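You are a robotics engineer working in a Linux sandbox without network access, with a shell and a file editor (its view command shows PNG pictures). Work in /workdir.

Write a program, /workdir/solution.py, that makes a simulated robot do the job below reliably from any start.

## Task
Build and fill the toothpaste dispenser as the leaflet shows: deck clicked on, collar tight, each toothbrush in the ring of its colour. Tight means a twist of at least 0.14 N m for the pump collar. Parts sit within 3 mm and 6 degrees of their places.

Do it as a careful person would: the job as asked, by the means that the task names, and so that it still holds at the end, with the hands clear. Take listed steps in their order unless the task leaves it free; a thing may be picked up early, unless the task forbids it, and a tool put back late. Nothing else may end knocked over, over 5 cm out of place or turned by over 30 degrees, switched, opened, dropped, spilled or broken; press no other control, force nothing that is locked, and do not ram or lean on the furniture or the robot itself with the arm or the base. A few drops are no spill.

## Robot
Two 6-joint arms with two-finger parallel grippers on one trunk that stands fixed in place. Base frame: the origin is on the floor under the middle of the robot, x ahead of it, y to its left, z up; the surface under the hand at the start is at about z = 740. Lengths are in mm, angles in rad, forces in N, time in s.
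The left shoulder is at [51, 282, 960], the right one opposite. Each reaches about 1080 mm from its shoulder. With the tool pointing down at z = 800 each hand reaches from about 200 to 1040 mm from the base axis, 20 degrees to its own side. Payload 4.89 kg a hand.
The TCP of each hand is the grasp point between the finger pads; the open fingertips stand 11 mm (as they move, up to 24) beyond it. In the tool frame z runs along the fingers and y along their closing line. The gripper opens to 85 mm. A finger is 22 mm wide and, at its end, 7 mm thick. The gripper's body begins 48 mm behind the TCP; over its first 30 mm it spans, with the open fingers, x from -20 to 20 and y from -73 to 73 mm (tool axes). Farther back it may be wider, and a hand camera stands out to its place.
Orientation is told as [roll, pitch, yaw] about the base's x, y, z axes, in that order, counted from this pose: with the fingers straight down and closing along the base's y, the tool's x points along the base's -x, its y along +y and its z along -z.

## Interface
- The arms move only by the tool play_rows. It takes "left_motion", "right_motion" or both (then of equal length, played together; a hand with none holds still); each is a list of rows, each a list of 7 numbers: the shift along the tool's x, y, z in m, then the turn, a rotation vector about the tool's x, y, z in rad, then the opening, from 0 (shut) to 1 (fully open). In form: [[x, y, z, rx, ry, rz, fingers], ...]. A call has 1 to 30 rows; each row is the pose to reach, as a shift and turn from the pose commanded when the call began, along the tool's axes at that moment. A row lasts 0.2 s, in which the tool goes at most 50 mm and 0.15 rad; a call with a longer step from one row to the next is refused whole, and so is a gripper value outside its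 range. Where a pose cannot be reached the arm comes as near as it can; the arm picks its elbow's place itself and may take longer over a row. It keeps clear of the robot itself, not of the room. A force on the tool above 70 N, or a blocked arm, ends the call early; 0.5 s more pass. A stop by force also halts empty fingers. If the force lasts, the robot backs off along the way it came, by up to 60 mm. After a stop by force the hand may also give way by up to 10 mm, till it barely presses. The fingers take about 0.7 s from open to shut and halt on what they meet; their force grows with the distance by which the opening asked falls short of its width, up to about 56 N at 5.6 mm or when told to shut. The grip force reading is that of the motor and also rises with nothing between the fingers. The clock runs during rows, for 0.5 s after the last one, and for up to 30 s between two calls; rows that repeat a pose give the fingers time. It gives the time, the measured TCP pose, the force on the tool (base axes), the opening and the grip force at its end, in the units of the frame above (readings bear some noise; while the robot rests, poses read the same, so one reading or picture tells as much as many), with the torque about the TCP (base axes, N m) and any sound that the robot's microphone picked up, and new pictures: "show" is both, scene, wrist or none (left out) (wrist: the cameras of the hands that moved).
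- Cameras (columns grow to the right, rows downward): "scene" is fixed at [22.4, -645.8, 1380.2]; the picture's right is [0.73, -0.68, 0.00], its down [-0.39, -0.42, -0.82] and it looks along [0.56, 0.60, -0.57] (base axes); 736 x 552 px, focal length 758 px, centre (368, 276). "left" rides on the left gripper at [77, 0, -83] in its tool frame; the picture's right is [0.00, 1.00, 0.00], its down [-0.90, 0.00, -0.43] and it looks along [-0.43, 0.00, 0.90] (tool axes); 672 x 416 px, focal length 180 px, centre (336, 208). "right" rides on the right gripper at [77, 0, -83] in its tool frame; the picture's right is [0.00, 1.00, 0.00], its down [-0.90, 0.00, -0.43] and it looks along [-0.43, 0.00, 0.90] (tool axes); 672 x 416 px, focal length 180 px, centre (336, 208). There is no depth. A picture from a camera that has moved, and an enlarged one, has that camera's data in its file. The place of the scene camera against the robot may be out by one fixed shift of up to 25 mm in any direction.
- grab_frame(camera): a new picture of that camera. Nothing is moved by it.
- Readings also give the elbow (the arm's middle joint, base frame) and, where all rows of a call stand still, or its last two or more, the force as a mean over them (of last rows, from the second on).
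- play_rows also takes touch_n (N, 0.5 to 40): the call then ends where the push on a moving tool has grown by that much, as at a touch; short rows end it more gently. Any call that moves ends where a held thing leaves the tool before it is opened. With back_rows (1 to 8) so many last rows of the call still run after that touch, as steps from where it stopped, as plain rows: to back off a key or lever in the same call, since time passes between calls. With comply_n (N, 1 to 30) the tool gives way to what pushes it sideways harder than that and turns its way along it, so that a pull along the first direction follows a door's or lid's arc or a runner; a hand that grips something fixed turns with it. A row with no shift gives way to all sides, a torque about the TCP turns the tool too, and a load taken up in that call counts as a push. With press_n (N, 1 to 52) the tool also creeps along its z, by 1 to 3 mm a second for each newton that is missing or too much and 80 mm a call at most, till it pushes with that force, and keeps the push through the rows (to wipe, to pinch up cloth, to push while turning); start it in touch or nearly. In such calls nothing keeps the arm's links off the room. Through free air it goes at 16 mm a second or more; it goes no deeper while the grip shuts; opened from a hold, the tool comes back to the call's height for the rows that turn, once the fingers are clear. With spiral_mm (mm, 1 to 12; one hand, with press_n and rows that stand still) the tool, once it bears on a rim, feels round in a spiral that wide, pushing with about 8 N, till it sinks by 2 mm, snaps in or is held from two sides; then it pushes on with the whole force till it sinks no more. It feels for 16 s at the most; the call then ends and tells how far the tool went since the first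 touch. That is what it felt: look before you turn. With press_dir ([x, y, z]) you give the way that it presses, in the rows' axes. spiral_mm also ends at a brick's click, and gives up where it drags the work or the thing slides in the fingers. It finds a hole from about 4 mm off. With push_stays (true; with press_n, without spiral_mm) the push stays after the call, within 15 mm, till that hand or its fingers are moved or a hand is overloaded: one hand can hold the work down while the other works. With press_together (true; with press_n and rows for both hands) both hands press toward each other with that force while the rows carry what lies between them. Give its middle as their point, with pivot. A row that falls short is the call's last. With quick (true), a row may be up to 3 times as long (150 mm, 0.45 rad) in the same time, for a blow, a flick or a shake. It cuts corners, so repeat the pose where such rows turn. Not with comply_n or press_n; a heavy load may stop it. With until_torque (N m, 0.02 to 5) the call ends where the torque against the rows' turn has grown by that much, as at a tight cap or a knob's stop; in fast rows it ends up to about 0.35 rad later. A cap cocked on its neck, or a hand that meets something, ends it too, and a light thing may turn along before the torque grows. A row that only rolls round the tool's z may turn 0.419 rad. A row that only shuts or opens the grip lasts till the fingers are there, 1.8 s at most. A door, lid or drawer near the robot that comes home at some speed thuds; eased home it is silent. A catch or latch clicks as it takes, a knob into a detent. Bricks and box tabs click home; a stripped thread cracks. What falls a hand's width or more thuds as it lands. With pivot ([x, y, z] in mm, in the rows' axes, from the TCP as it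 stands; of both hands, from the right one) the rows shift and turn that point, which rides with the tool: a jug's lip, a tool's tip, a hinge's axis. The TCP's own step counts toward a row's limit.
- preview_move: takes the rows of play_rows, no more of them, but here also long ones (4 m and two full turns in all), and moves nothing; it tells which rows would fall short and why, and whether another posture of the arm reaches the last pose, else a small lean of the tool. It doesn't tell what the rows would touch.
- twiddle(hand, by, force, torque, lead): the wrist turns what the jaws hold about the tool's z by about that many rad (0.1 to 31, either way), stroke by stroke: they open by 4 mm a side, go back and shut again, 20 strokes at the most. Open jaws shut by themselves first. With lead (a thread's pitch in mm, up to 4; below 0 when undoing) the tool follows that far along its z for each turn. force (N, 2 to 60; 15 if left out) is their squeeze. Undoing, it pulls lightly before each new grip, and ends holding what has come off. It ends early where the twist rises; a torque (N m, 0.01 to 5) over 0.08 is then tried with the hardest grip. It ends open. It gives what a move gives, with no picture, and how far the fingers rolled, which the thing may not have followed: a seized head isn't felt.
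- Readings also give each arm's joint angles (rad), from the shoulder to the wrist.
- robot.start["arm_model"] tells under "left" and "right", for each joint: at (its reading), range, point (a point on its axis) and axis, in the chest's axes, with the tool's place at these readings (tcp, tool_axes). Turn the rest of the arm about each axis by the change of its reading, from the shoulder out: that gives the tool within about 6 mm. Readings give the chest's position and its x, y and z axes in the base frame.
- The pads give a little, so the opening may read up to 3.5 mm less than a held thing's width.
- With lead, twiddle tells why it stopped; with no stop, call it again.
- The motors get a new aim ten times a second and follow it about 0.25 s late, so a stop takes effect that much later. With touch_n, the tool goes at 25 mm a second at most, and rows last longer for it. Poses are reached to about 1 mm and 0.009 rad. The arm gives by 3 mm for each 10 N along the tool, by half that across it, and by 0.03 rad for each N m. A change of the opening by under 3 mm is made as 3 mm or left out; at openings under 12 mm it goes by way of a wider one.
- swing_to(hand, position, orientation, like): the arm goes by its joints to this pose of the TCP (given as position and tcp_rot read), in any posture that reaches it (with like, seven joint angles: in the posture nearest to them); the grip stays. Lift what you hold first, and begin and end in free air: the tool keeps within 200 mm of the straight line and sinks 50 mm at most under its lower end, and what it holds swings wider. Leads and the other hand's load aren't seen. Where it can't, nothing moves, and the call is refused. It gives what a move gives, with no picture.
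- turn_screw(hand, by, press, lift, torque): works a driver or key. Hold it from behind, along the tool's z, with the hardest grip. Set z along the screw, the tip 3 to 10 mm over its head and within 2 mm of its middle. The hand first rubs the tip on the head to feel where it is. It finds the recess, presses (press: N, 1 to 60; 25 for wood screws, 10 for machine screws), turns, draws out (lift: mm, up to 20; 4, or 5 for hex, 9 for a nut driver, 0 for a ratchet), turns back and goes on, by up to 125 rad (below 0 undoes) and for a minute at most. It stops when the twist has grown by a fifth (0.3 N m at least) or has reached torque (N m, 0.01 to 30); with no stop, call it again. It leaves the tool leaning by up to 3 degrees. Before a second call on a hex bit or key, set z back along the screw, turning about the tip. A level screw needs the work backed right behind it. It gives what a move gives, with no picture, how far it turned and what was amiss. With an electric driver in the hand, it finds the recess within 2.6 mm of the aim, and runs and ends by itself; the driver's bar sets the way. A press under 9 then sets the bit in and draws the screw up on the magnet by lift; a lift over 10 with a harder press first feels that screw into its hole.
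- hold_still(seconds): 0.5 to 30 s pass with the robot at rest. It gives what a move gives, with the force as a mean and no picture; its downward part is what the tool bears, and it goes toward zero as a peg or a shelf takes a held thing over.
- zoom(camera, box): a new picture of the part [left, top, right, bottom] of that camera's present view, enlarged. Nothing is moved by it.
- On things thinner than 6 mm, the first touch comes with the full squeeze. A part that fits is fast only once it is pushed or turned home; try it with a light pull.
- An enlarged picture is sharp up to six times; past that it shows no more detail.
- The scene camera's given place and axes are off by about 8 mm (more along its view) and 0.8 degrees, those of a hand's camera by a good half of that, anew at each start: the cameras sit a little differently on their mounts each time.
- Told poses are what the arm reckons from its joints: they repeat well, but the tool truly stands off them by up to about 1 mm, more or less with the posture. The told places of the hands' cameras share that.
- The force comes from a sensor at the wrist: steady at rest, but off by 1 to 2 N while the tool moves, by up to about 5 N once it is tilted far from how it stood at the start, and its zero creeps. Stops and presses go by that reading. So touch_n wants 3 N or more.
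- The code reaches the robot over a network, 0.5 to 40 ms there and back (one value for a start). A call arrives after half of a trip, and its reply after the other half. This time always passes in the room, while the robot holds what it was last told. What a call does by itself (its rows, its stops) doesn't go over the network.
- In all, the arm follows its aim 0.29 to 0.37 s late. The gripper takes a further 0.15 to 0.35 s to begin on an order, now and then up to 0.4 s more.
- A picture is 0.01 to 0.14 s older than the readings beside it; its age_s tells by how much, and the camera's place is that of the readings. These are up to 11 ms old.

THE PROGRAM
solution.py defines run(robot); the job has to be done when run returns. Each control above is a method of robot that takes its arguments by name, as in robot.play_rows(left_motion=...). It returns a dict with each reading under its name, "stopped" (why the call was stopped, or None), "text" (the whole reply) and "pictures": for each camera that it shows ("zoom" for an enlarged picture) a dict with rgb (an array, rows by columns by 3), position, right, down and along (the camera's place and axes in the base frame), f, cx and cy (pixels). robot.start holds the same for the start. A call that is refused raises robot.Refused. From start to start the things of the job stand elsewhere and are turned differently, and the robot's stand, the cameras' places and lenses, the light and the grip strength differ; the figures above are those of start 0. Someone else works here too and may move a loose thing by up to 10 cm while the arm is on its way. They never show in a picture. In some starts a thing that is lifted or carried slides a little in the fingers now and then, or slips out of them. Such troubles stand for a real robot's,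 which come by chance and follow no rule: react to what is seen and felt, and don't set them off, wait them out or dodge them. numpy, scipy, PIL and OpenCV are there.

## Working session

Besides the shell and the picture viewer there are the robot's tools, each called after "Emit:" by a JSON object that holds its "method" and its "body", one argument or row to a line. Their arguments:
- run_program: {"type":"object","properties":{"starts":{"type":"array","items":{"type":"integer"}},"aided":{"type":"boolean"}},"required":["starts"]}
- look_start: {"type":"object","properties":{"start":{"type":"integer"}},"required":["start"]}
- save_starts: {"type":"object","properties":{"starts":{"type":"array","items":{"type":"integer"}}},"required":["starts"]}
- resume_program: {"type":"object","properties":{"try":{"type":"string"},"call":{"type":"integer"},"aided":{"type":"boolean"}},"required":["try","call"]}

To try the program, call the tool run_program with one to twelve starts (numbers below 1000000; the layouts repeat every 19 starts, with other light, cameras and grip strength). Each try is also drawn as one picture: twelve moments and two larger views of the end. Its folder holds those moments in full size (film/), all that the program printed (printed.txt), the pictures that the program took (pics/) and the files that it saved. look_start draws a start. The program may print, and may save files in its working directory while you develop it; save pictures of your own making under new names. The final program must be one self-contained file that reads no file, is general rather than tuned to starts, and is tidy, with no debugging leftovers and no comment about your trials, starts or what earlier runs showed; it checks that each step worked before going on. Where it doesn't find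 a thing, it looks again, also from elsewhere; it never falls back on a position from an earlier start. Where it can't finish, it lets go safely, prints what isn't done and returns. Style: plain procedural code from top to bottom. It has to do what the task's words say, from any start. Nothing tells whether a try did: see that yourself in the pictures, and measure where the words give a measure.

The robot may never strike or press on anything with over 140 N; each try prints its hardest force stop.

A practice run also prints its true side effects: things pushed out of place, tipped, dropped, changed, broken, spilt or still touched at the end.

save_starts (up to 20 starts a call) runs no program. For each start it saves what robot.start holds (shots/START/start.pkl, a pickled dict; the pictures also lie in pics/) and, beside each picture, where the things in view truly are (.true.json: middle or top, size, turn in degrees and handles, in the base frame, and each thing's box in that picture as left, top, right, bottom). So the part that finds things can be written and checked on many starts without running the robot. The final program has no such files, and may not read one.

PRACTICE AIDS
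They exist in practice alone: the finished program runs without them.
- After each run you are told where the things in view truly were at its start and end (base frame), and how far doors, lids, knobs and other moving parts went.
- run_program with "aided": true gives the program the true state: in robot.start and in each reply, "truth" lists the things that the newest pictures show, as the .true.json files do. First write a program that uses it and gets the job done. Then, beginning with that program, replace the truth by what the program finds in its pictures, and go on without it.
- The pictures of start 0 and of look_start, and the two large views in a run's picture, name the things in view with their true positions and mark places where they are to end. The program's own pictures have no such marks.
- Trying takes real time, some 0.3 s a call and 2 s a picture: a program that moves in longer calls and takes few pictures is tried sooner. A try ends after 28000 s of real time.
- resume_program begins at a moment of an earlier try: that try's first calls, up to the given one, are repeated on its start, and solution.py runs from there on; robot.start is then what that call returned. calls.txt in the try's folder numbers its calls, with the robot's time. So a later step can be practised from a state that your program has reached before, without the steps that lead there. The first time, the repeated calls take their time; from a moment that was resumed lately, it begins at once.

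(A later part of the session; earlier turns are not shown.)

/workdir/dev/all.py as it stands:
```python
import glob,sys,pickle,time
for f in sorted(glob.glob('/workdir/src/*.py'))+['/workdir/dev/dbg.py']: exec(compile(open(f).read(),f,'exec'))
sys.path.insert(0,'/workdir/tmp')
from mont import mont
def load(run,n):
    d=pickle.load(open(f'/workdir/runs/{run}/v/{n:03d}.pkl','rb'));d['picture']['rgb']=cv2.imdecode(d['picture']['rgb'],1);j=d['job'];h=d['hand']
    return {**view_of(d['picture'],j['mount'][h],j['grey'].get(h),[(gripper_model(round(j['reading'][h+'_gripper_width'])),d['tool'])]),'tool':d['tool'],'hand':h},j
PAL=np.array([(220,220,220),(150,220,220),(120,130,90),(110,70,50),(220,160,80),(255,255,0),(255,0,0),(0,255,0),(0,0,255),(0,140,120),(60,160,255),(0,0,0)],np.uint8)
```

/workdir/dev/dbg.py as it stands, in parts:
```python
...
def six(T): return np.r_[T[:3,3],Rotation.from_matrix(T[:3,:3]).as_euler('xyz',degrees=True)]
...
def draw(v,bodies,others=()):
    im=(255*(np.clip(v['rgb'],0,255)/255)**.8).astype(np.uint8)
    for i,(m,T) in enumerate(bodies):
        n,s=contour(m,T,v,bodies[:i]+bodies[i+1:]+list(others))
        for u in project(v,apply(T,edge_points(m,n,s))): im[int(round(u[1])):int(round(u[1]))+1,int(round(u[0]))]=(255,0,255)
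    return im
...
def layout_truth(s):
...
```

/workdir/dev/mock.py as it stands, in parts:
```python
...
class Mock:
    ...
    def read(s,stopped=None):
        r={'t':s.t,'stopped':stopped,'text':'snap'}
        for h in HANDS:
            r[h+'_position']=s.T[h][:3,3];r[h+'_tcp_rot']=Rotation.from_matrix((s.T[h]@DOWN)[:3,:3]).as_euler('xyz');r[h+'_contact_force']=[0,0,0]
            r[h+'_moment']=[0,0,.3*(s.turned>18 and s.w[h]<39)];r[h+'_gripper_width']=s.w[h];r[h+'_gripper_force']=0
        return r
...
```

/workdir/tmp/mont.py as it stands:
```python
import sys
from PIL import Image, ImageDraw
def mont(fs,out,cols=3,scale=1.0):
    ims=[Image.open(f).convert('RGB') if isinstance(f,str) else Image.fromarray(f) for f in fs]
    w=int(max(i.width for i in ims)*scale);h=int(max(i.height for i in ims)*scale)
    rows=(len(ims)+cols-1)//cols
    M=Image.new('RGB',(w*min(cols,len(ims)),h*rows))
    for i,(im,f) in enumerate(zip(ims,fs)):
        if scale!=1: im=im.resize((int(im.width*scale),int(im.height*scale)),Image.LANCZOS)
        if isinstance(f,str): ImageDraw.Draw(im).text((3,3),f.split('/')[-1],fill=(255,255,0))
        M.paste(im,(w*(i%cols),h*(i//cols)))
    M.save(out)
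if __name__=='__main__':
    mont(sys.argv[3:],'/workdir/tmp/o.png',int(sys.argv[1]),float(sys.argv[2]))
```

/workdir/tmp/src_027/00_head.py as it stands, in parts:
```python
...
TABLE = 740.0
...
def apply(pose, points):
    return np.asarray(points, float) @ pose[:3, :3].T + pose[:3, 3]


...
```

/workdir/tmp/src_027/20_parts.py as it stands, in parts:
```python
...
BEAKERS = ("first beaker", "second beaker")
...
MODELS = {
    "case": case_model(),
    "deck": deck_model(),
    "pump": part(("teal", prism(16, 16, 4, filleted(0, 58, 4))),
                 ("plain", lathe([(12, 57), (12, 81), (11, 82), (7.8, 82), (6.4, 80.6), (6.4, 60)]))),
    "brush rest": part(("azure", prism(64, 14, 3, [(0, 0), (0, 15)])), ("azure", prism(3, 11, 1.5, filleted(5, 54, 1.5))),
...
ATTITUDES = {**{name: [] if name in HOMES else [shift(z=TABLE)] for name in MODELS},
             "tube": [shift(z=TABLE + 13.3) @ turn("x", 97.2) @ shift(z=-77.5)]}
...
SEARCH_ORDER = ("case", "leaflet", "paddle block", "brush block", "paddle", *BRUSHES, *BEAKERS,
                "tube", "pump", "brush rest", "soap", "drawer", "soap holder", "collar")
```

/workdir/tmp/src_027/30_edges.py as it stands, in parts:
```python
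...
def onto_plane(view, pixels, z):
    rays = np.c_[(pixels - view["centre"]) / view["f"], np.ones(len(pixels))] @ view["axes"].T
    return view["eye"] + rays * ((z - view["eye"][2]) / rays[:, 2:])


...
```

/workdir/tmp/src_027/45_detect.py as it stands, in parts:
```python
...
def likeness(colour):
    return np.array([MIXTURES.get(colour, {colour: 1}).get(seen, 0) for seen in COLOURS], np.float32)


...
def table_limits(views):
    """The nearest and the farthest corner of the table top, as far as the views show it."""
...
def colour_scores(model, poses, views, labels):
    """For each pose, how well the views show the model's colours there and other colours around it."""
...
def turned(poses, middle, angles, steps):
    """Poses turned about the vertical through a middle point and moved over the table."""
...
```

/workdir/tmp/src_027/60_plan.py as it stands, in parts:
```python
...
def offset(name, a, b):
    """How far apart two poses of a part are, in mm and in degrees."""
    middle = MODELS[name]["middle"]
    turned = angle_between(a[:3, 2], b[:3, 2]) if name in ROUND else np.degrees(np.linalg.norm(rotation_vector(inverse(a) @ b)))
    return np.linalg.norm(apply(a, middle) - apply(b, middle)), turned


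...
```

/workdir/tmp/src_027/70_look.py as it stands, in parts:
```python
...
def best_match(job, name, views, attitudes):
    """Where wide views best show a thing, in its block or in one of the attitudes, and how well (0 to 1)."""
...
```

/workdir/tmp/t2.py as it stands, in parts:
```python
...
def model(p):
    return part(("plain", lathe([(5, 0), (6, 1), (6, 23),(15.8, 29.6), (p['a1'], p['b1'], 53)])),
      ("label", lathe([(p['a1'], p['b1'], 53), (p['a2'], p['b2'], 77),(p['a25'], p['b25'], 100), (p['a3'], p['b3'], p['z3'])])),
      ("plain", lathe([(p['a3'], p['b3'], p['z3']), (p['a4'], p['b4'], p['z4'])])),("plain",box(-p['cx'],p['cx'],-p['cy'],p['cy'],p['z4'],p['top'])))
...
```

View /workdir/runs/027_start59/film/11_230s.png

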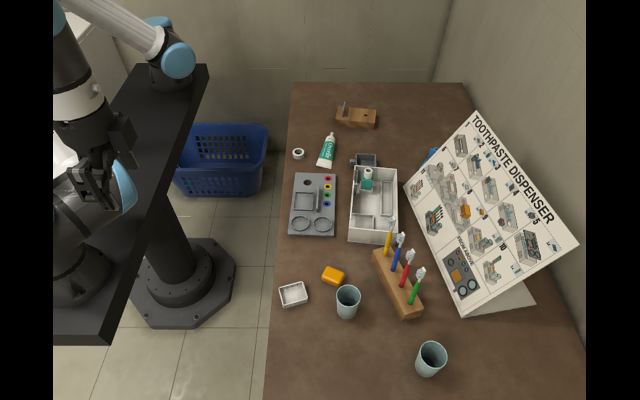

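```bash
cd /workdir && cat src/45_detect.py src/40_camera.py; grep -h "identify" runs/027_start62/log.txt | head -20; grep "identify leaflet\|identify collar" runs/02[5-7]_*/log.txt | cut -c1-150
```

```text
# ---------------------------------------------------------------- finding things by colour and shape

# log(red / green) and log(blue / green), with the deck's grey as neutral
TINTS = {"plain": [(0, 0), (0.06, -0.07)], "pale": [(-0.14, -0.01), (-0.06, -0.06)],
         "room": [(0.09, -0.19), (0.14, -0.3)],
         "table": [(0.15, -0.13), (0.21, -0.23)], "wood": [(0.26, -0.36), (0.3, -0.44)],
         "yellow": [(0.27, -0.62), (0.3, -1.2)], "red": [(0.5, -0.22), (1, -0.1)],
         "green": [(-0.03, -0.5), (-0.5, -0.7)], "blue": [(0.06, 0.24), (-0.25, 0.55)],
         "teal": [(-0.28, -0.14), (-0.7, -0.15)], "azure": [(-0.28, 0.17), (-0.55, 0.29)]}
COLOURS = [*TINTS, "covered"]
COVERED = len(TINTS)
MIXTURES = {"any": dict.fromkeys(TINTS, 1), "plain": {"plain": 1, "room": 0.6, "pale": 0.4},
            "pale": {"pale": 1, "plain": 0.4, "teal": 0.4}, "label": {"teal": 1, "pale": 0.7, "plain": 0.4},
            "paper": {**dict.fromkeys(TINTS, 0.5), "plain": 1, "table": 0.1}}
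COMPASS = lathe([(1, 0)], corners=12)[1, :, :2].astype(np.float32)


@functools.cache
def likeness(colour):
    return np.array([MIXTURES.get(colour, {colour: 1}).get(seen, 0) for seen in COLOURS], np.float32)


def colour_labels(view, grey):
    """The colour of each pixel, given the camera's picture of grey. Until that is known, all counts as plain."""
    if grey is None:
        return np.zeros(view["rgb"].shape[:2], np.uint8)
    levels = np.log(view["rgb"] / grey.astype(np.float32) + 6)
    red, blue = levels[..., 0] - levels[..., 1], levels[..., 2] - levels[..., 1]
    distances = [np.minimum(*[(red - u) ** 2 + (blue - v) ** 2 for u, v in pair]) for pair in TINTS.values()]
    labels = np.argmin(distances, axis=0).astype(np.uint8)
    for model, pose in view["bodies"]:
        labels[silhouette(view, model, pose)] = COVERED
    return labels


def silhouette(view, model, pose):
    mask = np.zeros(view["rgb"].shape[:2], np.uint8)
    for face in np.clip(project(view, apply(pose, model["faces"])), -9999, 9999).round().astype(np.int32):
        cv2.fillConvexPoly(mask, face, 1)
    return cv2.dilate(mask, np.ones((5, 5))) > 0


def labels_at(labels, pixels):
    """The labels at pixel positions; outside the picture all counts as covered."""
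    height, width = labels.shape
    columns, rows = np.moveaxis(np.rint(np.clip(pixels, -1, (width, height))).astype(np.int32), -1, 0)
    within = (columns >= 0) & (columns < width) & (rows >= 0) & (rows < height)
    return np.where(within, labels.take(rows * width + columns, mode="clip"), COVERED)


def table_limits(views):
    """The nearest and the farthest corner of the table top, as far as the views show it."""
    xs, ys = np.arange(150, 1400, 5.0), np.arange(-1100, 1100, 5.0)
    grid = np.stack(np.meshgrid(xs, ys, [TABLE]), axis=-1)[:, :, 0]
    labels = np.array([labels_at(view["labels"], project(view, grid)) for view in views])
    bare = (labels == COLOURS.index("table")).sum(0) > 0.4 * (labels != COVERED).sum(0)
    return np.transpose([values[bare.sum(k) > 0.3 * bare.sum(k).max()][[0, -1]] for k, values in enumerate((xs, ys))])


def inside(limits, points):
    """How far points lie within the edges of the table."""
    return np.minimum(points[..., :2] - limits[0], limits[1] - points[..., :2]).min(-1)


def unexplained(view, known, table):
    """The view's labels without what the known things and the room around the table account for."""
    labels = view["labels"].copy()
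    for model, pose in known:
        own = np.max([likeness(colour) for colour in set(model["colours"]) - {"any"}], axis=0) > 0
        labels[silhouette(view, model, pose) & own[labels]] = COVERED
    rows, columns = np.nonzero(labels <= COLOURS.index("room"))
    beyond = inside(table, onto_plane(view, np.c_[columns, rows], TABLE)) < 3
    labels[rows[beyond], columns[beyond]] = COVERED
    return labels


def colour_scores(model, poses, views, labels):
    """For each pose, how well the views show the model's colours there and other colours around it."""
    chosen = np.flatnonzero(model["dot_colours"] != "any")[:90]
    wanted = np.array([likeness(colour) for colour in model["dot_colours"][chosen]])
    foreign = np.r_[1 - wanted.max(0)[:-1], 0.7]
    dots = np.r_[model["dots"][chosen], model["extremes"]] @ poses[:, :3, :3].transpose(0, 2, 1) + poses[:, None, :3, 3]
    hits, around, seen = np.zeros((3, len(poses)))
    for view, label in zip(views, labels):
        pixels = project(view, dots).astype(np.float32)
        shown, pixels = labels_at(label, pixels[:, :len(chosen)]), pixels[:, len(chosen):]
        weight = (shown != COVERED).mean(1)
        scale = view["f"] / np.maximum((dots[:, 0] - view["eye"]) @ view["axes"][:, 2], 50)
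        halo = np.take_along_axis(pixels, (pixels @ COMPASS.T).argmax(1)[:, :, None], axis=1) + 7 * scale[:, None, None] * COMPASS
        halo = np.concatenate([halo, (halo + np.roll(halo, 1, axis=1)) / 2], axis=1)
        hits += wanted[np.arange(len(chosen)), shown].mean(1)
        around += weight * foreign[labels_at(label, halo)].mean(1)
        seen += weight
    return hits / (seen + 0.25) * (0.3 + 0.7 * around / (seen + 1e-6))


def turned(poses, middle, angles, steps):
    """Poses turned about the vertical through a middle point and moved over the table."""
    motions = np.tile(np.eye(4), (len(poses), 1, 1))
    motions[:, :3, :3] = Rotation.from_rotvec(np.outer(angles, UP)).as_matrix()
    pivots = poses[:, :3, :3] @ middle + poses[:, :3, 3]
    motions[:, :3, 3] = pivots + steps * (1, 1, 0) - (motions[:, :3, :3] @ pivots[:, :, None])[:, :, 0]
    return motions @ poses


def coloured_spots(colour, height, views, labels, random):
    """Places at a height where the views show a colour, with small patches not crowded out by large ones."""
    spots = [np.zeros((0, 3))]
    for view, label in zip(views, labels):
        _, patches, stats, _ = cv2.connectedComponentsWithStats(cv2.erode((label == colour).astype(np.uint8), None))
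        pixels = np.argwhere(patches > 0)
        share = stats[patches[patches > 0], 4] ** -0.5
        spots.append(onto_plane(view, pixels[random.random(len(pixels)) < share, ::-1], height))
    spots = np.concatenate(spots)
    shown = np.array([labels_at(label, project(view, spots)) for view, label in zip(views, labels)])
    return random.permutation(spots[(shown == COLOURS.index("table")).sum(0) <= 0.5 * (shown != COVERED).sum(0)])


def likely_poses(model, attitude, views, labels):
    """A few distinct poses, in one attitude and height, at which the colours suit a model."""
    random, middle, colours = np.random.default_rng(0), model["middle"], list(model["dot_colours"])
    main = likeness(max(sorted(set(colours) - {"any"}), key=colours.count)).argmax()
    spots = coloured_spots(main, apply(attitude, middle)[2], views, labels, random)
    if not len(spots):
        return []
    poses = turned(np.tile(attitude, (2000, 1, 1)), middle, random.uniform(0, 2 * np.pi, 2000),
                   np.resize(spots, (2000, 3)) - apply(attitude, middle))
    size = np.ptp(model["corners"], axis=0).max()
    for reach in (1, 0.6, 0.3, 0.15, 0):
        scores, best = colour_scores(model, poses, views, labels), []
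        while len(best) < 16 and scores.max() > 0.12:
            best.append((scores.max(), poses[scores.argmax()]))
            apart = np.linalg.norm((poses - best[-1][1])[:, :3] @ np.c_[model["corners"], np.ones(8)].T, axis=1).max(1)
            scores[apart < 0.2 * size + 8] = 0
        if not best or reach == 0:
            return [pose for score, pose in best[:6] if score > 0.75 * best[0][0]]
        noise = random.normal(size=(len(best) * 30, 3)) * reach
        noise[::30] = 0
        poses = turned(np.repeat([pose for _, pose in best], 30, axis=0), middle, 0.3 * noise[:, 2], (4 + size / 15) * noise)


def detect(model, guesses, attitudes, views, known, table):
    """The best supported pose of a thing, near a guess or anywhere in one of the attitudes, and its support (0 to 1)."""
    labels = [unexplained(view, known, table) for view in views]

    def best_of(poses, tries):
        fits = [fit(model, pose, views, known, STANDING, tries=tries) for pose in poses]
        return max(((pose, found * colour_scores(model, pose[None], views, labels)[0]) for pose, found in fits),
                   key=lambda result: result[1])

    rough = [pose for attitude in attitudes for pose in likely_poses(model, attitude, views, labels)]
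    if rough:
        pose, _ = best_of([best_of(rough, 2)[0]], 10)
        guesses = [*guesses, *turned(np.tile(pose, (8, 1, 1)), model["middle"] * UP, np.arange(8) * np.pi / 4, np.zeros(3))]
    return best_of([best_of(guesses, 2)[0]], 6) if guesses else (None, 0.0)


def facing(name, pose, views):
    """The pose of a brush or the paddle, turned so that its bristles or ribs are where the views show them."""
    def bristles(option):
        return sum(likeness("plain")[labels_at(view["labels"], project(view, apply(option, BRISTLE_TIPS)))].sum() for view in views)

    def ribs(option):
        frontal = [view for view in views if unit(apply(inverse(option), view["eye"]))[1] < -0.3]
        return sum(fit(PADDLE_RIBS, option, [view], [], GRIPPED, tries=2)[1] - 0.15 for view in frontal)

    return max((pose, pose @ turn("z", 180)), key=bristles if name in BRUSHES else ribs) if name in HOMES else pose


# ---------------------------------------------------------------- the wrist cameras

RING_HUES = ((0, 16), (46, 14), (128, 28), (224, 22))


def camera_pose(picture):
    pose = shift(*picture["position"])
    pose[:3, :3] = Rotation.from_matrix(np.c_[picture["right"], picture["down"], picture["along"]]).as_matrix()
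    return pose


def mounted(view, mount):
    """The view with its told place corrected by the camera's error on its mount."""
    camera = view["told"] @ mount
    return {**view, "eye": camera[:3, 3], "axes": camera[:3, :3]}


def view_of(picture, mount, grey, bodies):
    view = mounted({"rgb": cv2.GaussianBlur(picture["rgb"].astype(np.float32), (0, 0), 0.7),
                    "told": camera_pose(picture), "f": picture["f"], "bodies": bodies,
                    "centre": np.array([picture["cx"], picture["cy"]]) - 0.5}, mount)
    return {**view, "labels": colour_labels(view, grey)}


def ring_centres(view):
    """The middles of the four coloured rings of the deck as it lies on the table, or None."""
    hue, saturation, _ = cv2.split(cv2.cvtColor(view["rgb"] / 255, cv2.COLOR_RGB2HSV))
    discs = []
    for wanted, band in RING_HUES:
        mask = (np.abs((hue - wanted + 180) % 360 - 180) < band) & (saturation > 0.38)
        discs.append([])
        for outline in cv2.findContours(mask.astype(np.uint8), cv2.RETR_LIST, cv2.CHAIN_APPROX_NONE)[0]:
            if len(outline) > 20:
                flat = onto_plane(view, outline[:, 0], TABLE + DECK_TOP)[:, :2].astype(np.float32)
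                centre, radius = cv2.minEnclosingCircle(flat)
                if 9 < radius < 14 and cv2.contourArea(flat) > 2.4 * radius ** 2:
                    discs[-1].append((*centre, TABLE + DECK_TOP))
    for row in itertools.product(*discs):
        steps = np.diff(row, axis=0)
        if np.abs(steps - steps.mean(0)).max() < 2.5 and abs(np.linalg.norm(steps.mean(0)) - 34) < 5:
            return np.array(row)
    return None


def deck_pose(rings):
    along = rings[-1] - rings[0]
    return (shift(*rings.mean(0)) @ turn("z", np.degrees(np.arctan2(along[1], along[0])))
            @ shift(-np.mean(list(RING_X.values())), -RING_Y, -DECK_TOP))


def solve_mount(views):
    """How a camera sits on its mount, from several views of the deck. Gives that and the deck's pose, or None."""
    found = [(view, rings) for view in views if (rings := ring_centres(view)) is not None]
    if len(found) < 3:
        return None
    origin, rough = np.zeros(3), deck_pose(found[-1][1])
    spots = [(x, RING_Y, DECK_TOP) for x in RING_X.values()]

    def unpack(values):
        return nudged(np.eye(4), values, origin), rough @ shift(*values[6:8]) @ turn("z", values[8])

    def misses(values):
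        mount, deck = unpack(values)
        seen = [onto_plane(mounted(view, mount), project(view, rings), TABLE + DECK_TOP) for view, rings in found]
        return np.r_[(seen - apply(deck, spots)).ravel(), values[:3] / 40, values[3:6] * 30]

    mount, deck = unpack(least_squares(misses, np.zeros(9), x_scale="jac").x)
    stiffness = np.diag(0.25 / np.square([9, 9, 9, 0.1, 0.1, 0.1, 9, 9, 0.001, 0.003, 0.003, 0.1]))
    for spread in (1.2, 0.8, 0.6, 0.4, 0.4):
        rates, gaps, weights = [], [], []
        for view in views:
            view = mounted(view, mount)
            points, ways, gap, weight = edge_matches(MODELS["deck"], deck, view, [], spread)
            rates.append(np.c_[-ways @ view["axes"], -np.cross(points - view["eye"], ways) @ view["axes"],
                               ways, np.cross(points - deck[:3, 3], ways)])
            gaps.append(gap)
            weights.append(weight)
        agreement = min(weight.sum() / max(len(weight), 1) for weight in weights)
        rates, gaps, weights = map(np.concatenate, (rates, gaps, weights))
        step = np.linalg.solve(rates.T * weights @ rates + stiffness, rates.T @ (weights * gaps))
        mount, deck = mount @ nudged(np.eye(4), step, origin), nudged(deck, step[6:], deck[:3, 3])
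    return (mount, deck) if agreement > 0.2 else None

[103s c11] identify case 0.36 [591.87  14.43 740.     0.     0.   -86.15]
[103s c15] identify leaflet 0.12 [ 941.97   -1.48  740.      0.      0.   -101.03]
[103s c18] identify paddle block 0.35 [497.46 369.07 740.     0.     0.   -93.73]
[103s c21] identify brush block 0.31 [ 680.13 -330.21  740.      0.      0.    -60.99]
[103s c21] identify paddle 0.2 [452.25 372.16 744.     0.     0.   -94.3 ]
[103s c22] identify red brush 0.27 [ 691.08 -350.12  744.      0.      0.    -59.82]
[103s c24] identify yellow brush 0.33 [ 647.17 -271.41  744.      0.      0.    -58.67]
[103s c26] identify green brush 0.37 [ 713.06 -389.35  744.      0.      0.    -58.7 ]
[103s c27] identify blue brush 0.31 [ 669.13 -310.77  744.      0.      0.    -56.56]
[103s c30] identify first beaker 0.35 [ 412.3  -110.67  740.      0.      0.    124.51]
[103s c34] identify second beaker 0.38 [ 544.72 -194.3   740.      0.      0.    -72.06]
[103s c38] identify tube 0.32 [707.18  34.8  763.01  97.2    0.   179.94]
[103s c42] identify pump 0.32 [620.5  282.6  740.     0.     0.   165.57]
[103s c46] identify brush rest 0.39 [750.08 310.24 740.     0.     0.   -80.94]
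[103s c48] identify soap 0.37 [ 427.65 -362.15  740.      0.      0.      6.18]
[103s c53] identify drawer 0.46 [ 474.95  251.24  740.      0.      0.   -140.68]
[103s c56] identify soap holder 0.49 [ 491.34 -294.88  740.      0.      0.    179.51]
[103s c60] identify collar 0.11 [849.89  53.99 740.     0.     0.   -11.53]
runs/025_start0/log.txt:[108s c15] identify leaflet 0.24 [749.16 -47.24 740.     0.     0.   -91.49]
runs/025_start0/log.txt:[108s c55] identify collar 0.39 [756.11 319.96 740.     0.     0.    63.72]
runs/025_start13/log.txt:[113s c15] identify leaflet 0.25 [1078.17  -43.19  740.      0.      0.     86.59]
runs/025_start13/log.txt:[113s c56] identify collar 0.37 [801.51 130.59 740.     0.     0.   -24.67]
runs/025_start14/log.txt:[106s c15] identify leaflet 0.25 [ 823.72 -208.26  740.      0.      0.    -87.26]
runs/025_start14/log.txt:[106s c55] identify collar 0.4 [453.46 193.77 740.     0.     0.   159.95]
runs/025_start16/log.txt:[106s c15] identify leaflet 0.27 [ 812.49 -164.44  740.      0.      0.    -99.21]
runs/025_start16/log.txt:[106s c55] identify collar 0.49 [433.97 214.06 740.     0.     0.    -1.38]
runs/025_start16/log.txt:[405s c110] identify collar 0.56 [456.01 187.79 740.     0.     0.   147.56]
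runs/025_start5/log.txt:[104s c15] identify leaflet 0.32 [828.14  13.89 740.     0.     0.   -95.48]
runs/025_start5/log.txt:[104s c55] identify collar 0.49 [639.66 428.98 740.     0.     0.   -64.42]
runs/025_start6/log.txt:[112s c15] identify leaflet 0.23 [ 927.81 -118.82  740.      0.      0.    -83.14]
runs/025_start6/log.txt:[112s c55] identify collar 0.57 [742.29 264.1  740.     0.     0.   -69.89]
runs/025_start8/log.txt:[111s c15] identify leaflet 0.3 [ 809.78 -110.78  740.      0.      0.    -91.29]
runs/025_start8/log.txt:[111s c55] identify collar 0.32 [ 410.61  320.    740.      0.      0.   -104.19]
runs/025_start9/log.txt:[110s c15] identify leaflet 0.19 [ 958.35 -140.9   740.      0.      0.    -94.68]
runs/025_start9/log.txt:[110s c57] identify collar 0.13 [ 956.87 -371.41  740.      0.      0.   -128.62]
runs/025_start9/log.txt:[583s c115] identify collar 0.48 [669.33 -24.62 740.     0.     0.   167.6 ]
runs/026_start10/log.txt:[112s c16] identify leaflet 0.33 [905.36 -73.87 740.     0.     0.   -86.39]
runs/026_start10/log.txt:[112s c57] identify collar 0.35 [416.48 166.23 740.     0.     0.    22.95]
runs/026_start10/log.txt:[1378s c693] identify collar 0.1 [468.62 149.19 759.    90.     0.   -98.42]
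runs/026_start11/log.txt:[113s c16] identify leaflet 0.46 [1060.72   42.9   740.      0.      0.    -94.6 ]
runs/026_start11/log.txt:[113s c57] identify collar 0.45 [622.25 242.74 740.     0.     0.    87.7 ]
runs/026_start12/log.txt:[114s c15] identify leaflet 0.31 [1006.    -67.14  740.      0.      0.    -82.22]
runs/026_start12/log.txt:[114s c56] identify collar 0.37 [803.71 113.9  740.     0.     0.    54.12]
runs/026_start13/log.txt:[113s c15] identify leaflet 0.32 [983.85 -37.72 740.     0.     0.   -93.49]
runs/026_start13/log.txt:[113s c59] identify collar 0.34 [801.09 130.34 740.     0.     0.     1.19]
runs/026_start13/log.txt:[690s c142] identify collar 0.22 [820.56 -18.27 759.    90.     0.   -80.98]
runs/026_start13/log.txt:[818s c193] identify collar 0.15 [798.87 -27.75 759.    90.     0.   140.21]
runs/026_start13/log.txt:[914s c221] identify collar 0.17 [815.99 -19.57 759.    90.    -0.   -82.68]
runs/026_start14/log.txt:[106s c15] identify leaflet 0.08 [ 909.87 -199.2   740.      0.      0.     85.54]
runs/026_start14/log.txt:[106s c55] identify collar 0.38 [ 453.91  193.96  740.      0.      0.   -169.45]
runs/026_start14/log.txt:[176s c67] identify leaflet 0.11 [ 934.41 -209.55  740.      0.      0.    -82.63]
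runs/026_start14/log.txt:[593s c125] identify collar 0.13 [ 827.65 -293.15  759.     90.      0.     80.87]
runs/026_start15/log.txt:[115s c15] identify leaflet 0.36 [981.5  -55.07 740.     0.     0.   -88.15]
runs/026_start15/log.txt:[115s c57] identify collar 0.3 [ 760.39  361.03  740.      0.      0.   -157.52]
runs/026_start17/log.txt:[112s c15] identify leaflet 0.39 [967.86  83.84 740.     0.     0.   -88.28]
runs/026_start17/log.txt:[112s c58] identify collar 0.41 [497.16 431.23 740.     0.     0.   -66.73]
runs/026_start17/log.txt:[548s c125] identify collar 0.07 [459.5  229.23 759.    90.     0.   -36.24]
runs/026_start17/log.txt:[687s c170] identify collar 0.04 [ 463.42  227.84  740.      0.      0.   -106.43]
runs/026_start17/log.txt:[734s c175] identify collar 0.06 [462.32 229.79 759.    90.     0.    58.27]
runs/026_start18/log.txt:[108s c15] identify leaflet 0.2 [899.51  39.65 740.     0.     0.   -94.73]
runs/026_start18/log.txt:[108s c59] identify collar 0.32 [ 729.9    23.25  740.      0.      0.   -153.71]
runs/026_start18/log.txt:[612s c139] identify collar 0.19 [704.75  90.29 759.    90.    -0.   157.88]
runs/026_start18/log.txt:[729s c165] identify collar 0.48 [705.26 102.04 740.     0.     0.   -71.8 ]
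runs/027_start57/log.txt:[108s c16] identify leaflet 0.42 [840.91 -46.38 740.     0.     0.   -90.94]
runs/027_start57/log.txt:[108s c60] identify collar 0.44 [753.31 321.34 740.     0.     0.   118.78]
runs/027_start58/log.txt:[109s c16] identify leaflet 0.38 [946.52 -46.37 740.     0.     0.   -90.84]
runs/027_start58/log.txt:[109s c59] identify collar 0.45 [635.42 100.69 740.     0.     0.   -50.83]
runs/027_start59/log.txt:[112s c17] identify leaflet 0.1 [ 911.47 -283.18  740.      0.      0.    101.34]
runs/027_start59/log.txt:[112s c62] identify collar 0.43 [553.73  68.59 740.     0.     0.     6.64]
runs/027_start60/log.txt:[107s c16] identify leaflet 0.24 [ 902.93 -169.15  740.      0.      0.   -102.  ]
runs/027_start60/log.txt:[107s c59] identify collar 0.26 [ 581.12  116.71  740.      0.      0.   -146.6 ]
runs/027_start61/log.txt:[108s c17] identify leaflet 0.29 [915.23  64.45 740.     0.     0.   -90.74]
runs/027_start61/log.txt:[108s c61] identify collar 0.31 [685.46 281.79 740.     0.     0.   -48.7 ]
runs/027_start62/log.txt:[103s c15] identify leaflet 0.12 [ 941.97   -1.48  740.      0.      0.   -101.03]
runs/027_start62/log.txt:[103s c60] identify collar 0.11 [849.89  53.99 740.     0.     0.   -11.53]
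runs/027_start63/log.txt:[113s c16] identify leaflet 0.22 [1020.39  -90.9   740.      0.      0.    -83.59]
runs/027_start63/log.txt:[113s c61] identify collar 0.56 [ 743.71  263.69  740.      0.      0.   -128.62]
runs/027_start64/log.txt:[110s c16] identify leaflet 0.42 [988.14   5.64 740.     0.     0.   -89.8 ]
runs/027_start64/log.txt:[110s c58] identify collar 0.4 [816.32 230.9  740.     0.     0.   100.6 ]
runs/027_start65/log.txt:[107s c16] identify leaflet 0.25 [ 901.28 -103.85  740.      0.      0.    -91.41]
runs/027_start65/log.txt:[107s c59] identify collar 0.45 [ 409.81  318.79  740.      0.      0.   -152.75]
runs/027_start66/log.txt:[108s c16] identify leaflet 0.43 [1050.59 -184.51  740.      0.      0.    -94.7 ]
runs/027_start66/log.txt:[108s c61] identify collar 0.47 [668.11 -23.52 740.     0.     0.   131.66]
```

```bash
cd /workdir && cat src/30_edges.py; sed -n 30,75p src/10_shapes.py
```

```text
# ---------------------------------------------------------------- fitting outlines to pictures

# how far a thing may be from where it is believed to be: shifts along x, y, z and turns about them
STANDING = (5, 5, 0.7, 0.004, 0.004, 0.1)
LOOSE = (5, 5, 5, 0.08, 0.08, 0.1)
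SEATED = (0.8, 0.8, 0.2, 0.005, 0.005, 0.02)
PLACED = (1.2, 1.2, 0.6, 0.012, 0.012, 0.035)
GRIPPED = (0.5, 0.8, 0.3, 0.01, 0.01, 0.02)
SLID = (3, 0.6, 3, 0.02, 0.1, 0.04)
SEEN = 0.17


def project(view, points):
    seen = (points - view["eye"]) @ view["axes"]
    return view["f"] * seen[..., :2] / np.maximum(seen[..., 2:], 1.0) + view["centre"]


def onto_plane(view, pixels, z):
    rays = np.c_[(pixels - view["centre"]) / view["f"], np.ones(len(pixels))] @ view["axes"].T
    return view["eye"] + rays * ((z - view["eye"][2]) / rays[:, 2:])


def in_picture(view, pixels, border=0):
    height, width = view["rgb"].shape[:2]
    return ((pixels >= border) & (pixels <= (width - 1 - border, height - 1 - border))).all(-1)


def sample(image, pixels):
    """Image values at a two-dimensional array of pixel positions."""
    return cv2.remap(image, pixels.astype(np.float32), None, cv2.INTER_LINEAR,
                     borderMode=cv2.BORDER_REPLICATE)


def hidden(eye, points, bodies):
    """Which points are covered, seen from the eye, by one of the (model, pose) bodies."""
    covered = np.zeros(len(points), bool)
    for model, pose in bodies:
        origin = apply(inverse(pose), eye)
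        rays = (points - eye) @ pose[:3, :3]
        slabs = (model["corners"][[0, -1], None] - origin) / np.where(np.abs(rays) < 1e-9, 1e-9, rays)
        near = np.flatnonzero((slabs.min(0).max(1) <= np.minimum(slabs.max(0).min(1), 1)) & ~covered)
        if not len(near):
            continue
        a, b, c = (model["faces"] - origin).transpose(1, 0, 2)
        facing = (a * model["normals"]).sum(1) < 0
        a, b, c, normals, rays = a[facing], b[facing], c[facing], model["normals"][facing], rays[near]
        through = (rays @ np.cross(a, b).T <= 0) & (rays @ np.cross(b, c).T <= 0) & (rays @ np.cross(c, a).T <= 0)
        covered[near] = (through & (rays @ normals.T < (a * normals).sum(1) - 0.05)).any(1)
    return covered


def contour(model, pose, view, bodies, spacing=5.0):
    """Evenly spaced visible spots on a model's outline: edge numbers and shares along them."""
    edges = model["edges"]
    toward = apply(inverse(pose), view["eye"]) - edges[:, 0]
    front = (edges[:, 2:] * toward[:, None]).sum(2) > 0
    drawn = np.flatnonzero((front[:, 0] != front[:, 1]) | (model["sharp"] & front.all(1)))
    ends = project(view, apply(pose, edges[drawn, :2]))
    lengths = np.clip(np.linalg.norm(ends[:, 1] - ends[:, 0], axis=1), 1e-6, 1500)
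    total = np.cumsum(lengths)
    spots = np.arange(spacing / 2, total[-1], max(spacing, total[-1] / 1200))
    which = np.searchsorted(total, spots)
    numbers, shares = drawn[which], 1 - (total[which] - spots) / lengths[which]
    points = apply(pose, edge_points(model, numbers, shares) + 0.2 * edges[numbers, 2:].sum(1))
    keep = in_picture(view, project(view, points), 4)
    keep[keep] = ~hidden(view["eye"], points[keep], [(model, pose), *bodies, *view["bodies"]])
    return numbers[keep], shares[keep]


def edge_points(model, numbers, shares):
    edges = model["edges"][numbers]
    return edges[:, 0] + shares[:, None] * (edges[:, 1] - edges[:, 0])


def edge_profiles(model, pose, view, numbers, shares, reach, scale):
    """The picture's edges across the outline, to reach pixels on either side: their strength and how their colour suits."""
    points = apply(pose, edge_points(model, numbers, shares))
    along = unit(model["edges"][numbers, 1] - model["edges"][numbers, 0]) @ pose[:3, :3].T
    pixels = project(view, points)
    tangent = unit(project(view, points + 0.1 * along) - pixels)[:, None]
    across = tangent[..., ::-1] * (1, -1)
    grid = pixels[:, None] + np.arange(-reach - 1, reach + 2)[:, None] * across
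    colours = sum(sample(view["rgb"], grid + side * tangent) for side in (-1.5, 0, 1.5)) / 3
    strength = np.linalg.norm(colours[:, 2:] - colours[:, :-2], axis=2)
    names, which = np.unique(model["edge_colours"][numbers], return_inverse=True)
    beside = [labels_at(view["labels"], grid[:, 2:-2] + side * (1.5 + scale) * across) for side in (-1, 1)]
    own = np.array([likeness(name) for name in names])[which[:, None], beside].max(0)
    return points, across[:, 0], strength, np.clip(2 * own, 0.3, 1)


def nearest_edges(strength, suits, spread):
    """For each profile the offset of the likeliest edge, and how clear that edge is (0 to 1)."""
    before, middle, after = strength[:, :-2], strength[:, 1:-1], strength[:, 2:]
    offsets = np.arange(middle.shape[1]) - middle.shape[1] // 2
    peaks = np.where((middle >= before) & (middle > after), np.maximum(middle - 4, 0), 0)
    best = np.arange(len(peaks)), (suits * peaks ** 0.7 * np.exp(-0.5 * (offsets / spread) ** 2)).argmax(1)
    fraction = 0.5 * (after[best] - before[best]) / np.maximum(2 * middle[best] - before[best] - after[best], 1e-6)
    return offsets[best[1]] + np.clip(fraction, -0.5, 0.5), suits[best] * peaks[best] / (peaks[best] + 15)


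def pixel_rates(view, points, across):
    """How many pixels each point moves across its edge for each mm along x, y and z."""
    seen = (points - view["eye"]) @ view["axes"]
    depthwise = -(seen[:, :2] * across).sum(1) / seen[:, 2]
    return view["f"] / seen[:, 2:] * np.c_[across, depthwise] @ view["axes"].T


def edge_matches(model, pose, view, bodies, spread):
    """Outline points, the ways across their edges, the picture's edges along those ways, and weights."""
    numbers, shares = contour(model, pose, view, bodies)
    if len(numbers) < 8:
        return np.zeros((0, 3)), np.zeros((0, 3)), np.zeros(0), np.zeros(0)
    scale = view["f"] / max((apply(pose, model["middle"]) - view["eye"]) @ view["axes"][:, 2], 60)
    spread = np.clip(spread * scale, 1.2, 40)
    points, across, strength, suits = edge_profiles(model, pose, view, numbers, shares, int(2.5 * spread) + 2, scale)
    offsets, clarity = nearest_edges(strength, suits, spread)
    rates = pixel_rates(view, points, across)
    weights = clarity / (1 + (offsets / (0.7 * spread)) ** 2) ** 2
    return points, unit(rates), offsets / np.linalg.norm(rates, axis=1), weights


def refine(model, pose, views, bodies, slack, frame, change, spreads):
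    """Draws a model onto the nearest edges. Gives the share of its outline found, its change and its pose."""
    local, origin, stiffness = inverse(frame) @ pose, np.zeros(3), np.diag(0.25 / np.square(slack))
    for spread in spreads:
        pose = frame @ nudged(local, change, origin)
        matches = [edge_matches(model, pose, view, bodies, spread) for view in views]
        points, ways, gaps, weights = map(np.concatenate, zip(*matches))
        if len(points) < 15:
            return 0.0, change, pose
        ways = ways @ frame[:3, :3]
        rates = np.c_[ways, np.cross(apply(inverse(frame), points) - change[:3], ways)]
        change = change + np.linalg.solve(rates.T * weights @ rates + stiffness,
                                          rates.T @ (weights * gaps) - stiffness @ change)
    rarity = (ways @ np.linalg.inv(ways.T @ ways / len(ways) + 0.08 * np.eye(3)) * ways).sum(1)
    return weights @ rarity / rarity.mean() / (len(weights) + 10), change, frame @ nudged(local, change, origin)


def fit(model, pose, views, bodies, slack, frame=None, tries=16):
    """The pose near the given one in which a model best fits the views, and the share of its outline found.

    slack tells how far it may plausibly have shifted along and turned about the axes of frame.
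    """
    frame = shift(*apply(pose, model["middle"])) if frame is None else frame
    spreads = [spread for spread in (2.5, 1.5, 0.8, 0.4, 0.25) if spread <= max(slack)]
    random = np.random.default_rng(0)
    best = refine(model, pose, views, bodies, slack, frame, np.zeros(6), spreads[-3:])
    for k in range(tries):
        draw = random.normal(size=6) * slack
        start = draw * 2 * k / tries if k < tries / 2 else best[1] + 0.3 * draw
        trial = refine(model, pose, views, bodies, slack, frame, start, spreads)
        if trial[0] > best[0] + 0.01:
            best = trial
    found, change, _ = refine(model, pose, views, bodies, slack, frame, best[1], (0.4, 0.25, 0.25))
    if slack is STANDING:
        change[2:5] = 0
    return frame @ nudged(inverse(frame) @ pose, change, np.zeros(3)), found

    return capped([np.c_[x + level[0] * np.cos(angles), y + level[-2] * np.sin(angles),
                         np.full(corners, level[-1])] for level in profile])


def filleted(z0, z1, radius):
    """The profile of a slab with rounded edges."""
    arc = [(radius * (1 - np.sin(a)), radius * (1 - np.cos(a))) for a in np.radians([0, 30, 60, 90])]
    return [(inset, z0 + rise) for inset, rise in arc] + [(inset, z1 - rise) for inset, rise in arc[::-1]]


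def mesh(solids):
    """Edges and triangles of a list of (colour, solid) pairs."""
    edges, edge_colours, faces, normals, colours = [], [], [], [], []
    for colour, rings in solids:
        ahead = np.roll(rings, -1, axis=1)
        normal = unit(np.cross(ahead[1:] - rings[:-1], rings[1:] - ahead[:-1]))
        for edge in ((rings[1:-1], ahead[1:-1], normal[:-1], normal[1:]),
                     (rings[1:-2], rings[2:-1], np.roll(normal, 1, axis=1)[1:-1], normal[1:-1])):
            edges.append(np.stack(edge, axis=2).reshape(-1, 4, 3))
            edge_colours += [colour] * len(edges[-1])
        for face in ((rings[:-1], ahead[:-1], ahead[1:]), (rings[:-1], ahead[1:], rings[1:])):
            faces.append(np.stack(face, axis=2).reshape(-1, 3, 3))
            normals.append(normal.reshape(-1, 3))
            colours += [colour] * len(normals[-1])
    edges, faces = np.concatenate(edges), np.concatenate(faces)
    areas = np.linalg.norm(np.cross(faces[:, 1] - faces[:, 0], faces[:, 2] - faces[:, 0]), axis=1) / 2
    bend = (np.cross(edges[:, 2], edges[:, 3]) * unit(edges[:, 1] - edges[:, 0])).sum(1)
    level = np.abs(edges[:, 1, 2] - edges[:, 0, 2]) < 1e-9
    real = areas > 1e-6
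    low, high = faces.min((0, 1)), faces.max((0, 1))
    return {"edges": edges, "edge_colours": np.array(edge_colours), "sharp": np.where(level, -bend, bend) > 0.85,
            "faces": faces[real], "normals": np.concatenate(normals)[real], "areas": areas[real],
            "colours": np.array(colours)[real], "middle": (low + high) / 2,
            "corners": np.array(list(itertools.product(*zip(low, high))))}


def part(*solids):
    """A mesh, with its outermost corners and with dots spread over its surface."""
    model = mesh(solids)
    random = np.random.default_rng(0)
    chosen = random.choice(len(model["areas"]), 900, p=model["areas"] / model["areas"].sum())
    weights = random.dirichlet((1, 1, 1), len(chosen))
    vertices = model["faces"].reshape(-1, 3)
    return {**model, "dots": (model["faces"][chosen] * weights[:, :, None]).sum(1), "dot_colours": model["colours"][chosen],
            "extremes": np.unique(vertices[(vertices @ random.normal(size=(3, 80))).argmax(0)], axis=0)}
```

```bash
cd /workdir && export OMP_NUM_THREADS=1 && cat > tmp/sv.py <<'E'
exec(open('/workdir/dev/all.py').read())
def stock_views(run):
    vs=[]
    for n in range(8,45):
        try: d=pickle.load(open(f'/workdir/runs/{run}/v/{n:03d}.pkl','rb'))
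        except FileNotFoundError: break
        j=d['job']
        if 'hub' in j and 'case' not in j['poses']: vs.append(load(run,n)[0])
        elif vs: break
    return vs[:8],pickle.load(open(f'/workdir/runs/{run}/cp/pump.pkl','rb'))
if __name__=='__main__':
    vs,j=stock_views(sys.argv[1]);print(len(vs),vs[0]['rgb'].shape)
    ims=[draw(v,[(MODELS[n],j['poses'][n]) for n in sys.argv[2:]]) for v in vs]
    im=np.vstack([np.hstack(ims[k:k+3]+[ims[0]*0]*(k==6)) for k in(0,3,6)])
    cv2.imwrite('/workdir/tmp/o.png',im[...,::-1])
    ims=[PAL[v['labels']] for v in vs]
    im=np.vstack([np.hstack(ims[k:k+3]+[ims[0]*0]*(k==6)) for k in(0,3,6)])
    cv2.imwrite('/workdir/tmp/o2.png',im[::2,::2,::-1])
E
python tmp/sv.py 027_start62 leaflet collar
```

```text
8 (416, 672, 3)
```

View /workdir/tmp/o.png

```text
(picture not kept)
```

View /workdir/tmp/o2.png

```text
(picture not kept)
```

```bash
cd /workdir && export OMP_NUM_THREADS=1 && cat > tmp/b2.py <<'E'
_a=__name__;__name__='x';exec(open('/workdir/tmp/sv.py').read())
import os
if os.environ.get('X'): exec(open(os.environ['X']).read())
runs=[r.split('/')[3] for r in sorted(glob.glob('/workdir/runs/0*/cp/pump.pkl')) if int(r.split('/')[3][:3])>=25 and os.path.exists(r[:-11]+'v/020.pkl')]
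k,m=int(sys.argv[1]),int(sys.argv[2]);only=sys.argv[3:]
for run in runs[k::m]:
    vs,j=stock_views(run)
    if len(vs)<6: continue
    old=j['poses'];j['poses']={'deck':old['deck']};j['built']=set();j['table']=table_limits(vs);out=[];t=time.time()
    T=layout_truth(int(run.split('start')[1]));note=lambda *a:0
    for n in SEARCH_ORDER:
        if only and n not in only:
            j['poses'][n]=old[n];continue
        p,s=best_match(j,n,vs,ATTITUDES[n])
        if p is None: out.append(n+' NONE');continue
        j['poses'][n]=p
        e=min([offset(n,p,T[q])[0] for q in (BEAKERS if n in BEAKERS else [n]) if q in T],default=0)
        if n=='leaflet': out.append(f'L {s:.2f} {six(p)[[0,1,5]].round()}')
        elif s<.22 or e>4: out.append(f'{n} {s:.2f} e{e:.0f}')
    print(run,int(run.split('start')[1])%19,' | '.join(out),f'{time.time()-t:.0f}s',flush=True)
E
cat > tmp/x1.py <<'E'
def coloured_rays(colour, views, labels, random):
    """Cameras' places and the spots on the table behind pixels of a colour, with small patches not crowded out by large ones."""
    rays = []
    for view, label in zip(views, labels):
        _, patches, stats, _ = cv2.connectedComponentsWithStats(cv2.erode((label == colour).astype(np.uint8), None))
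        pixels = np.argwhere(patches > 0)
        pixels = pixels[random.random(len(pixels)) < stats[patches[patches > 0], 4] ** -0.5, ::-1]
        rays += zip(onto_plane(view, pixels, TABLE), onto_plane(view, pixels, TABLE + 1))
    return rays


def likely_poses(model, attitude, views, labels):
    """A few distinct poses, in one attitude and height, at which the colours suit a model."""
    random, middle, colours = np.random.default_rng(0), model["middle"], list(model["dot_colours"])
    main = max(sorted(set(colours) - {"any"}), key=colours.count)
    if not (rays := coloured_rays(likeness(main).argmax(), views, labels, random)):
        return []
    feet, tops = random.choice(rays, 4000).transpose(1, 0, 2)
    poses = turned(np.tile(attitude, (4000, 1, 1)), middle, random.uniform(0, 2 * np.pi, 4000), np.zeros(3))
    dots = np.array([apply(pose, dot) for pose, dot in zip(poses, random.choice(model["dots"][model["dot_colours"] == main], 4000))])
    poses[:, :3, 3] += feet + (tops - feet) * (dots[:, 2:] - TABLE) - dots
    size = np.ptp(model["corners"], axis=0).max()
    for reach in (1, 0.8, 0.6, 0.4, 0.25, 0.15, 0.1, 0):
        scores, best = colour_scores(model, poses, views, labels), []
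        while len(best) < 16 and scores.max() > 0.12:
            best.append((scores.max(), poses[scores.argmax()]))
            apart = np.linalg.norm((poses - best[-1][1])[:, :3] @ np.c_[model["corners"], np.ones(8)].T, axis=1).max(1)
            scores[apart < 0.2 * size + 8] = 0
        if not best or reach == 0:
            return [pose for score, pose in best[:6] if score > 0.75 * best[0][0]]
        noise = random.normal(size=(len(best) * 30, 3)) * reach
        noise[::30] = 0
        poses = turned(np.repeat([pose for _, pose in best], 30, axis=0), middle, 0.3 * noise[:, 2], (4 + size / 15) * noise)
E
(python tmp/b2.py 0 1 leaflet > tmp/a.txt &  X=tmp/x1.py python tmp/b2.py 0 1 leaflet > tmp/b.txt; wait); paste tmp/a.txt <(cut -d' ' -f3- tmp/b.txt) | sort -k2n
```

```text
025_start0 0 L 0.37 [842. -50. -91.] 3s	L 0.37 [842. -50. -91.] 3s
027_start57 0 L 0.41 [841. -46. -91.] 3s	L 0.41 [841. -46. -91.] 3s
027_start58 1 L 0.38 [947. -46. -91.] 3s	L 0.18 [950. -40. -88.] 3s
027_start59 2 L 0.37 [1008. -264.  -80.] 3s	L 0.37 [1008. -264.  -80.] 4s
027_start60 3 L 0.24 [ 903. -169. -102.] 3s	L 0.24 [ 903. -169. -102.] 3s
027_start61 4 L 0.29 [915.  64. -91.] 3s	L 0.29 [915.  64. -91.] 3s
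025_start5 5 L 0.38 [921.   6. -96.] 3s	L 0.39 [921.   6. -96.] 3s
027_start62 5 L 0.42 [920.   7. -96.] 3s	L 0.42 [920.   7. -96.] 3s
025_start6 6 L 0.39 [1021. -100.  -84.] 3s	L 0.40 [1021. -100.  -84.] 3s
027_start63 6 L 0.36 [1020. -101.  -84.] 3s	L 0.36 [1021. -101.  -84.] 3s
027_start64 7 L 0.26 [989.  -3. -90.] 3s	L 0.42 [988.   6. -90.] 3s
025_start8 8 L 0.36 [ 904. -114.  -91.] 3s	L 0.21 [ 902. -126.  -91.] 3s
027_start65 8 L 0.44 [ 902. -113.  -92.] 3s	L 0.44 [ 902. -113.  -92.] 3s
025_start9 9 L 0.38 [1049. -186.  -95.] 3s	L 0.11 [1082. -183.  -85.] 3s
027_start66 9 L 0.43 [1051. -184.  -95.] 3s	L 0.43 [1051. -184.  -95.] 3s
026_start10 10 L 0.33 [906. -74. -86.] 3s	L 0.16 [908. -92.  94.] 3s
026_start11 11 L 0.46 [1061.   43.  -95.] 3s	L 0.21 [1063.   72.  -95.] 3s
026_start12 12 L 0.31 [1006.  -67.  -82.] 3s	L 0.31 [1006.  -67.  -82.] 3s
025_start13 13 L 0.35 [985. -37. -93.] 3s	L 0.35 [985. -37. -93.] 3s
026_start13 13 L 0.32 [984. -38. -93.] 3s	L 0.07 [1014.  -39.  -83.] 4s
025_start14 14 L 0.35 [ 920. -204.  -87.] 3s	L 0.35 [ 920. -204.  -87.] 3s
026_start14 14 L 0.40 [ 921. -205.  -87.] 3s	L 0.40 [ 921. -205.  -87.] 4s
026_start15 15 L 0.36 [981. -55. -88.] 3s	L 0.36 [981. -55. -88.] 3s
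025_start16 16 L 0.27 [ 902. -202.  -99.] 3s	L 0.06 [ 896. -180.   54.] 3s
026_start17 17 L 0.38 [968.  84. -88.] 3s	L 0.38 [968.  84. -88.] 3s
026_start18 18 L 0.16 [891.  15.  87.] 3s	L 0.29 [897.  34. -93.] 3s
```

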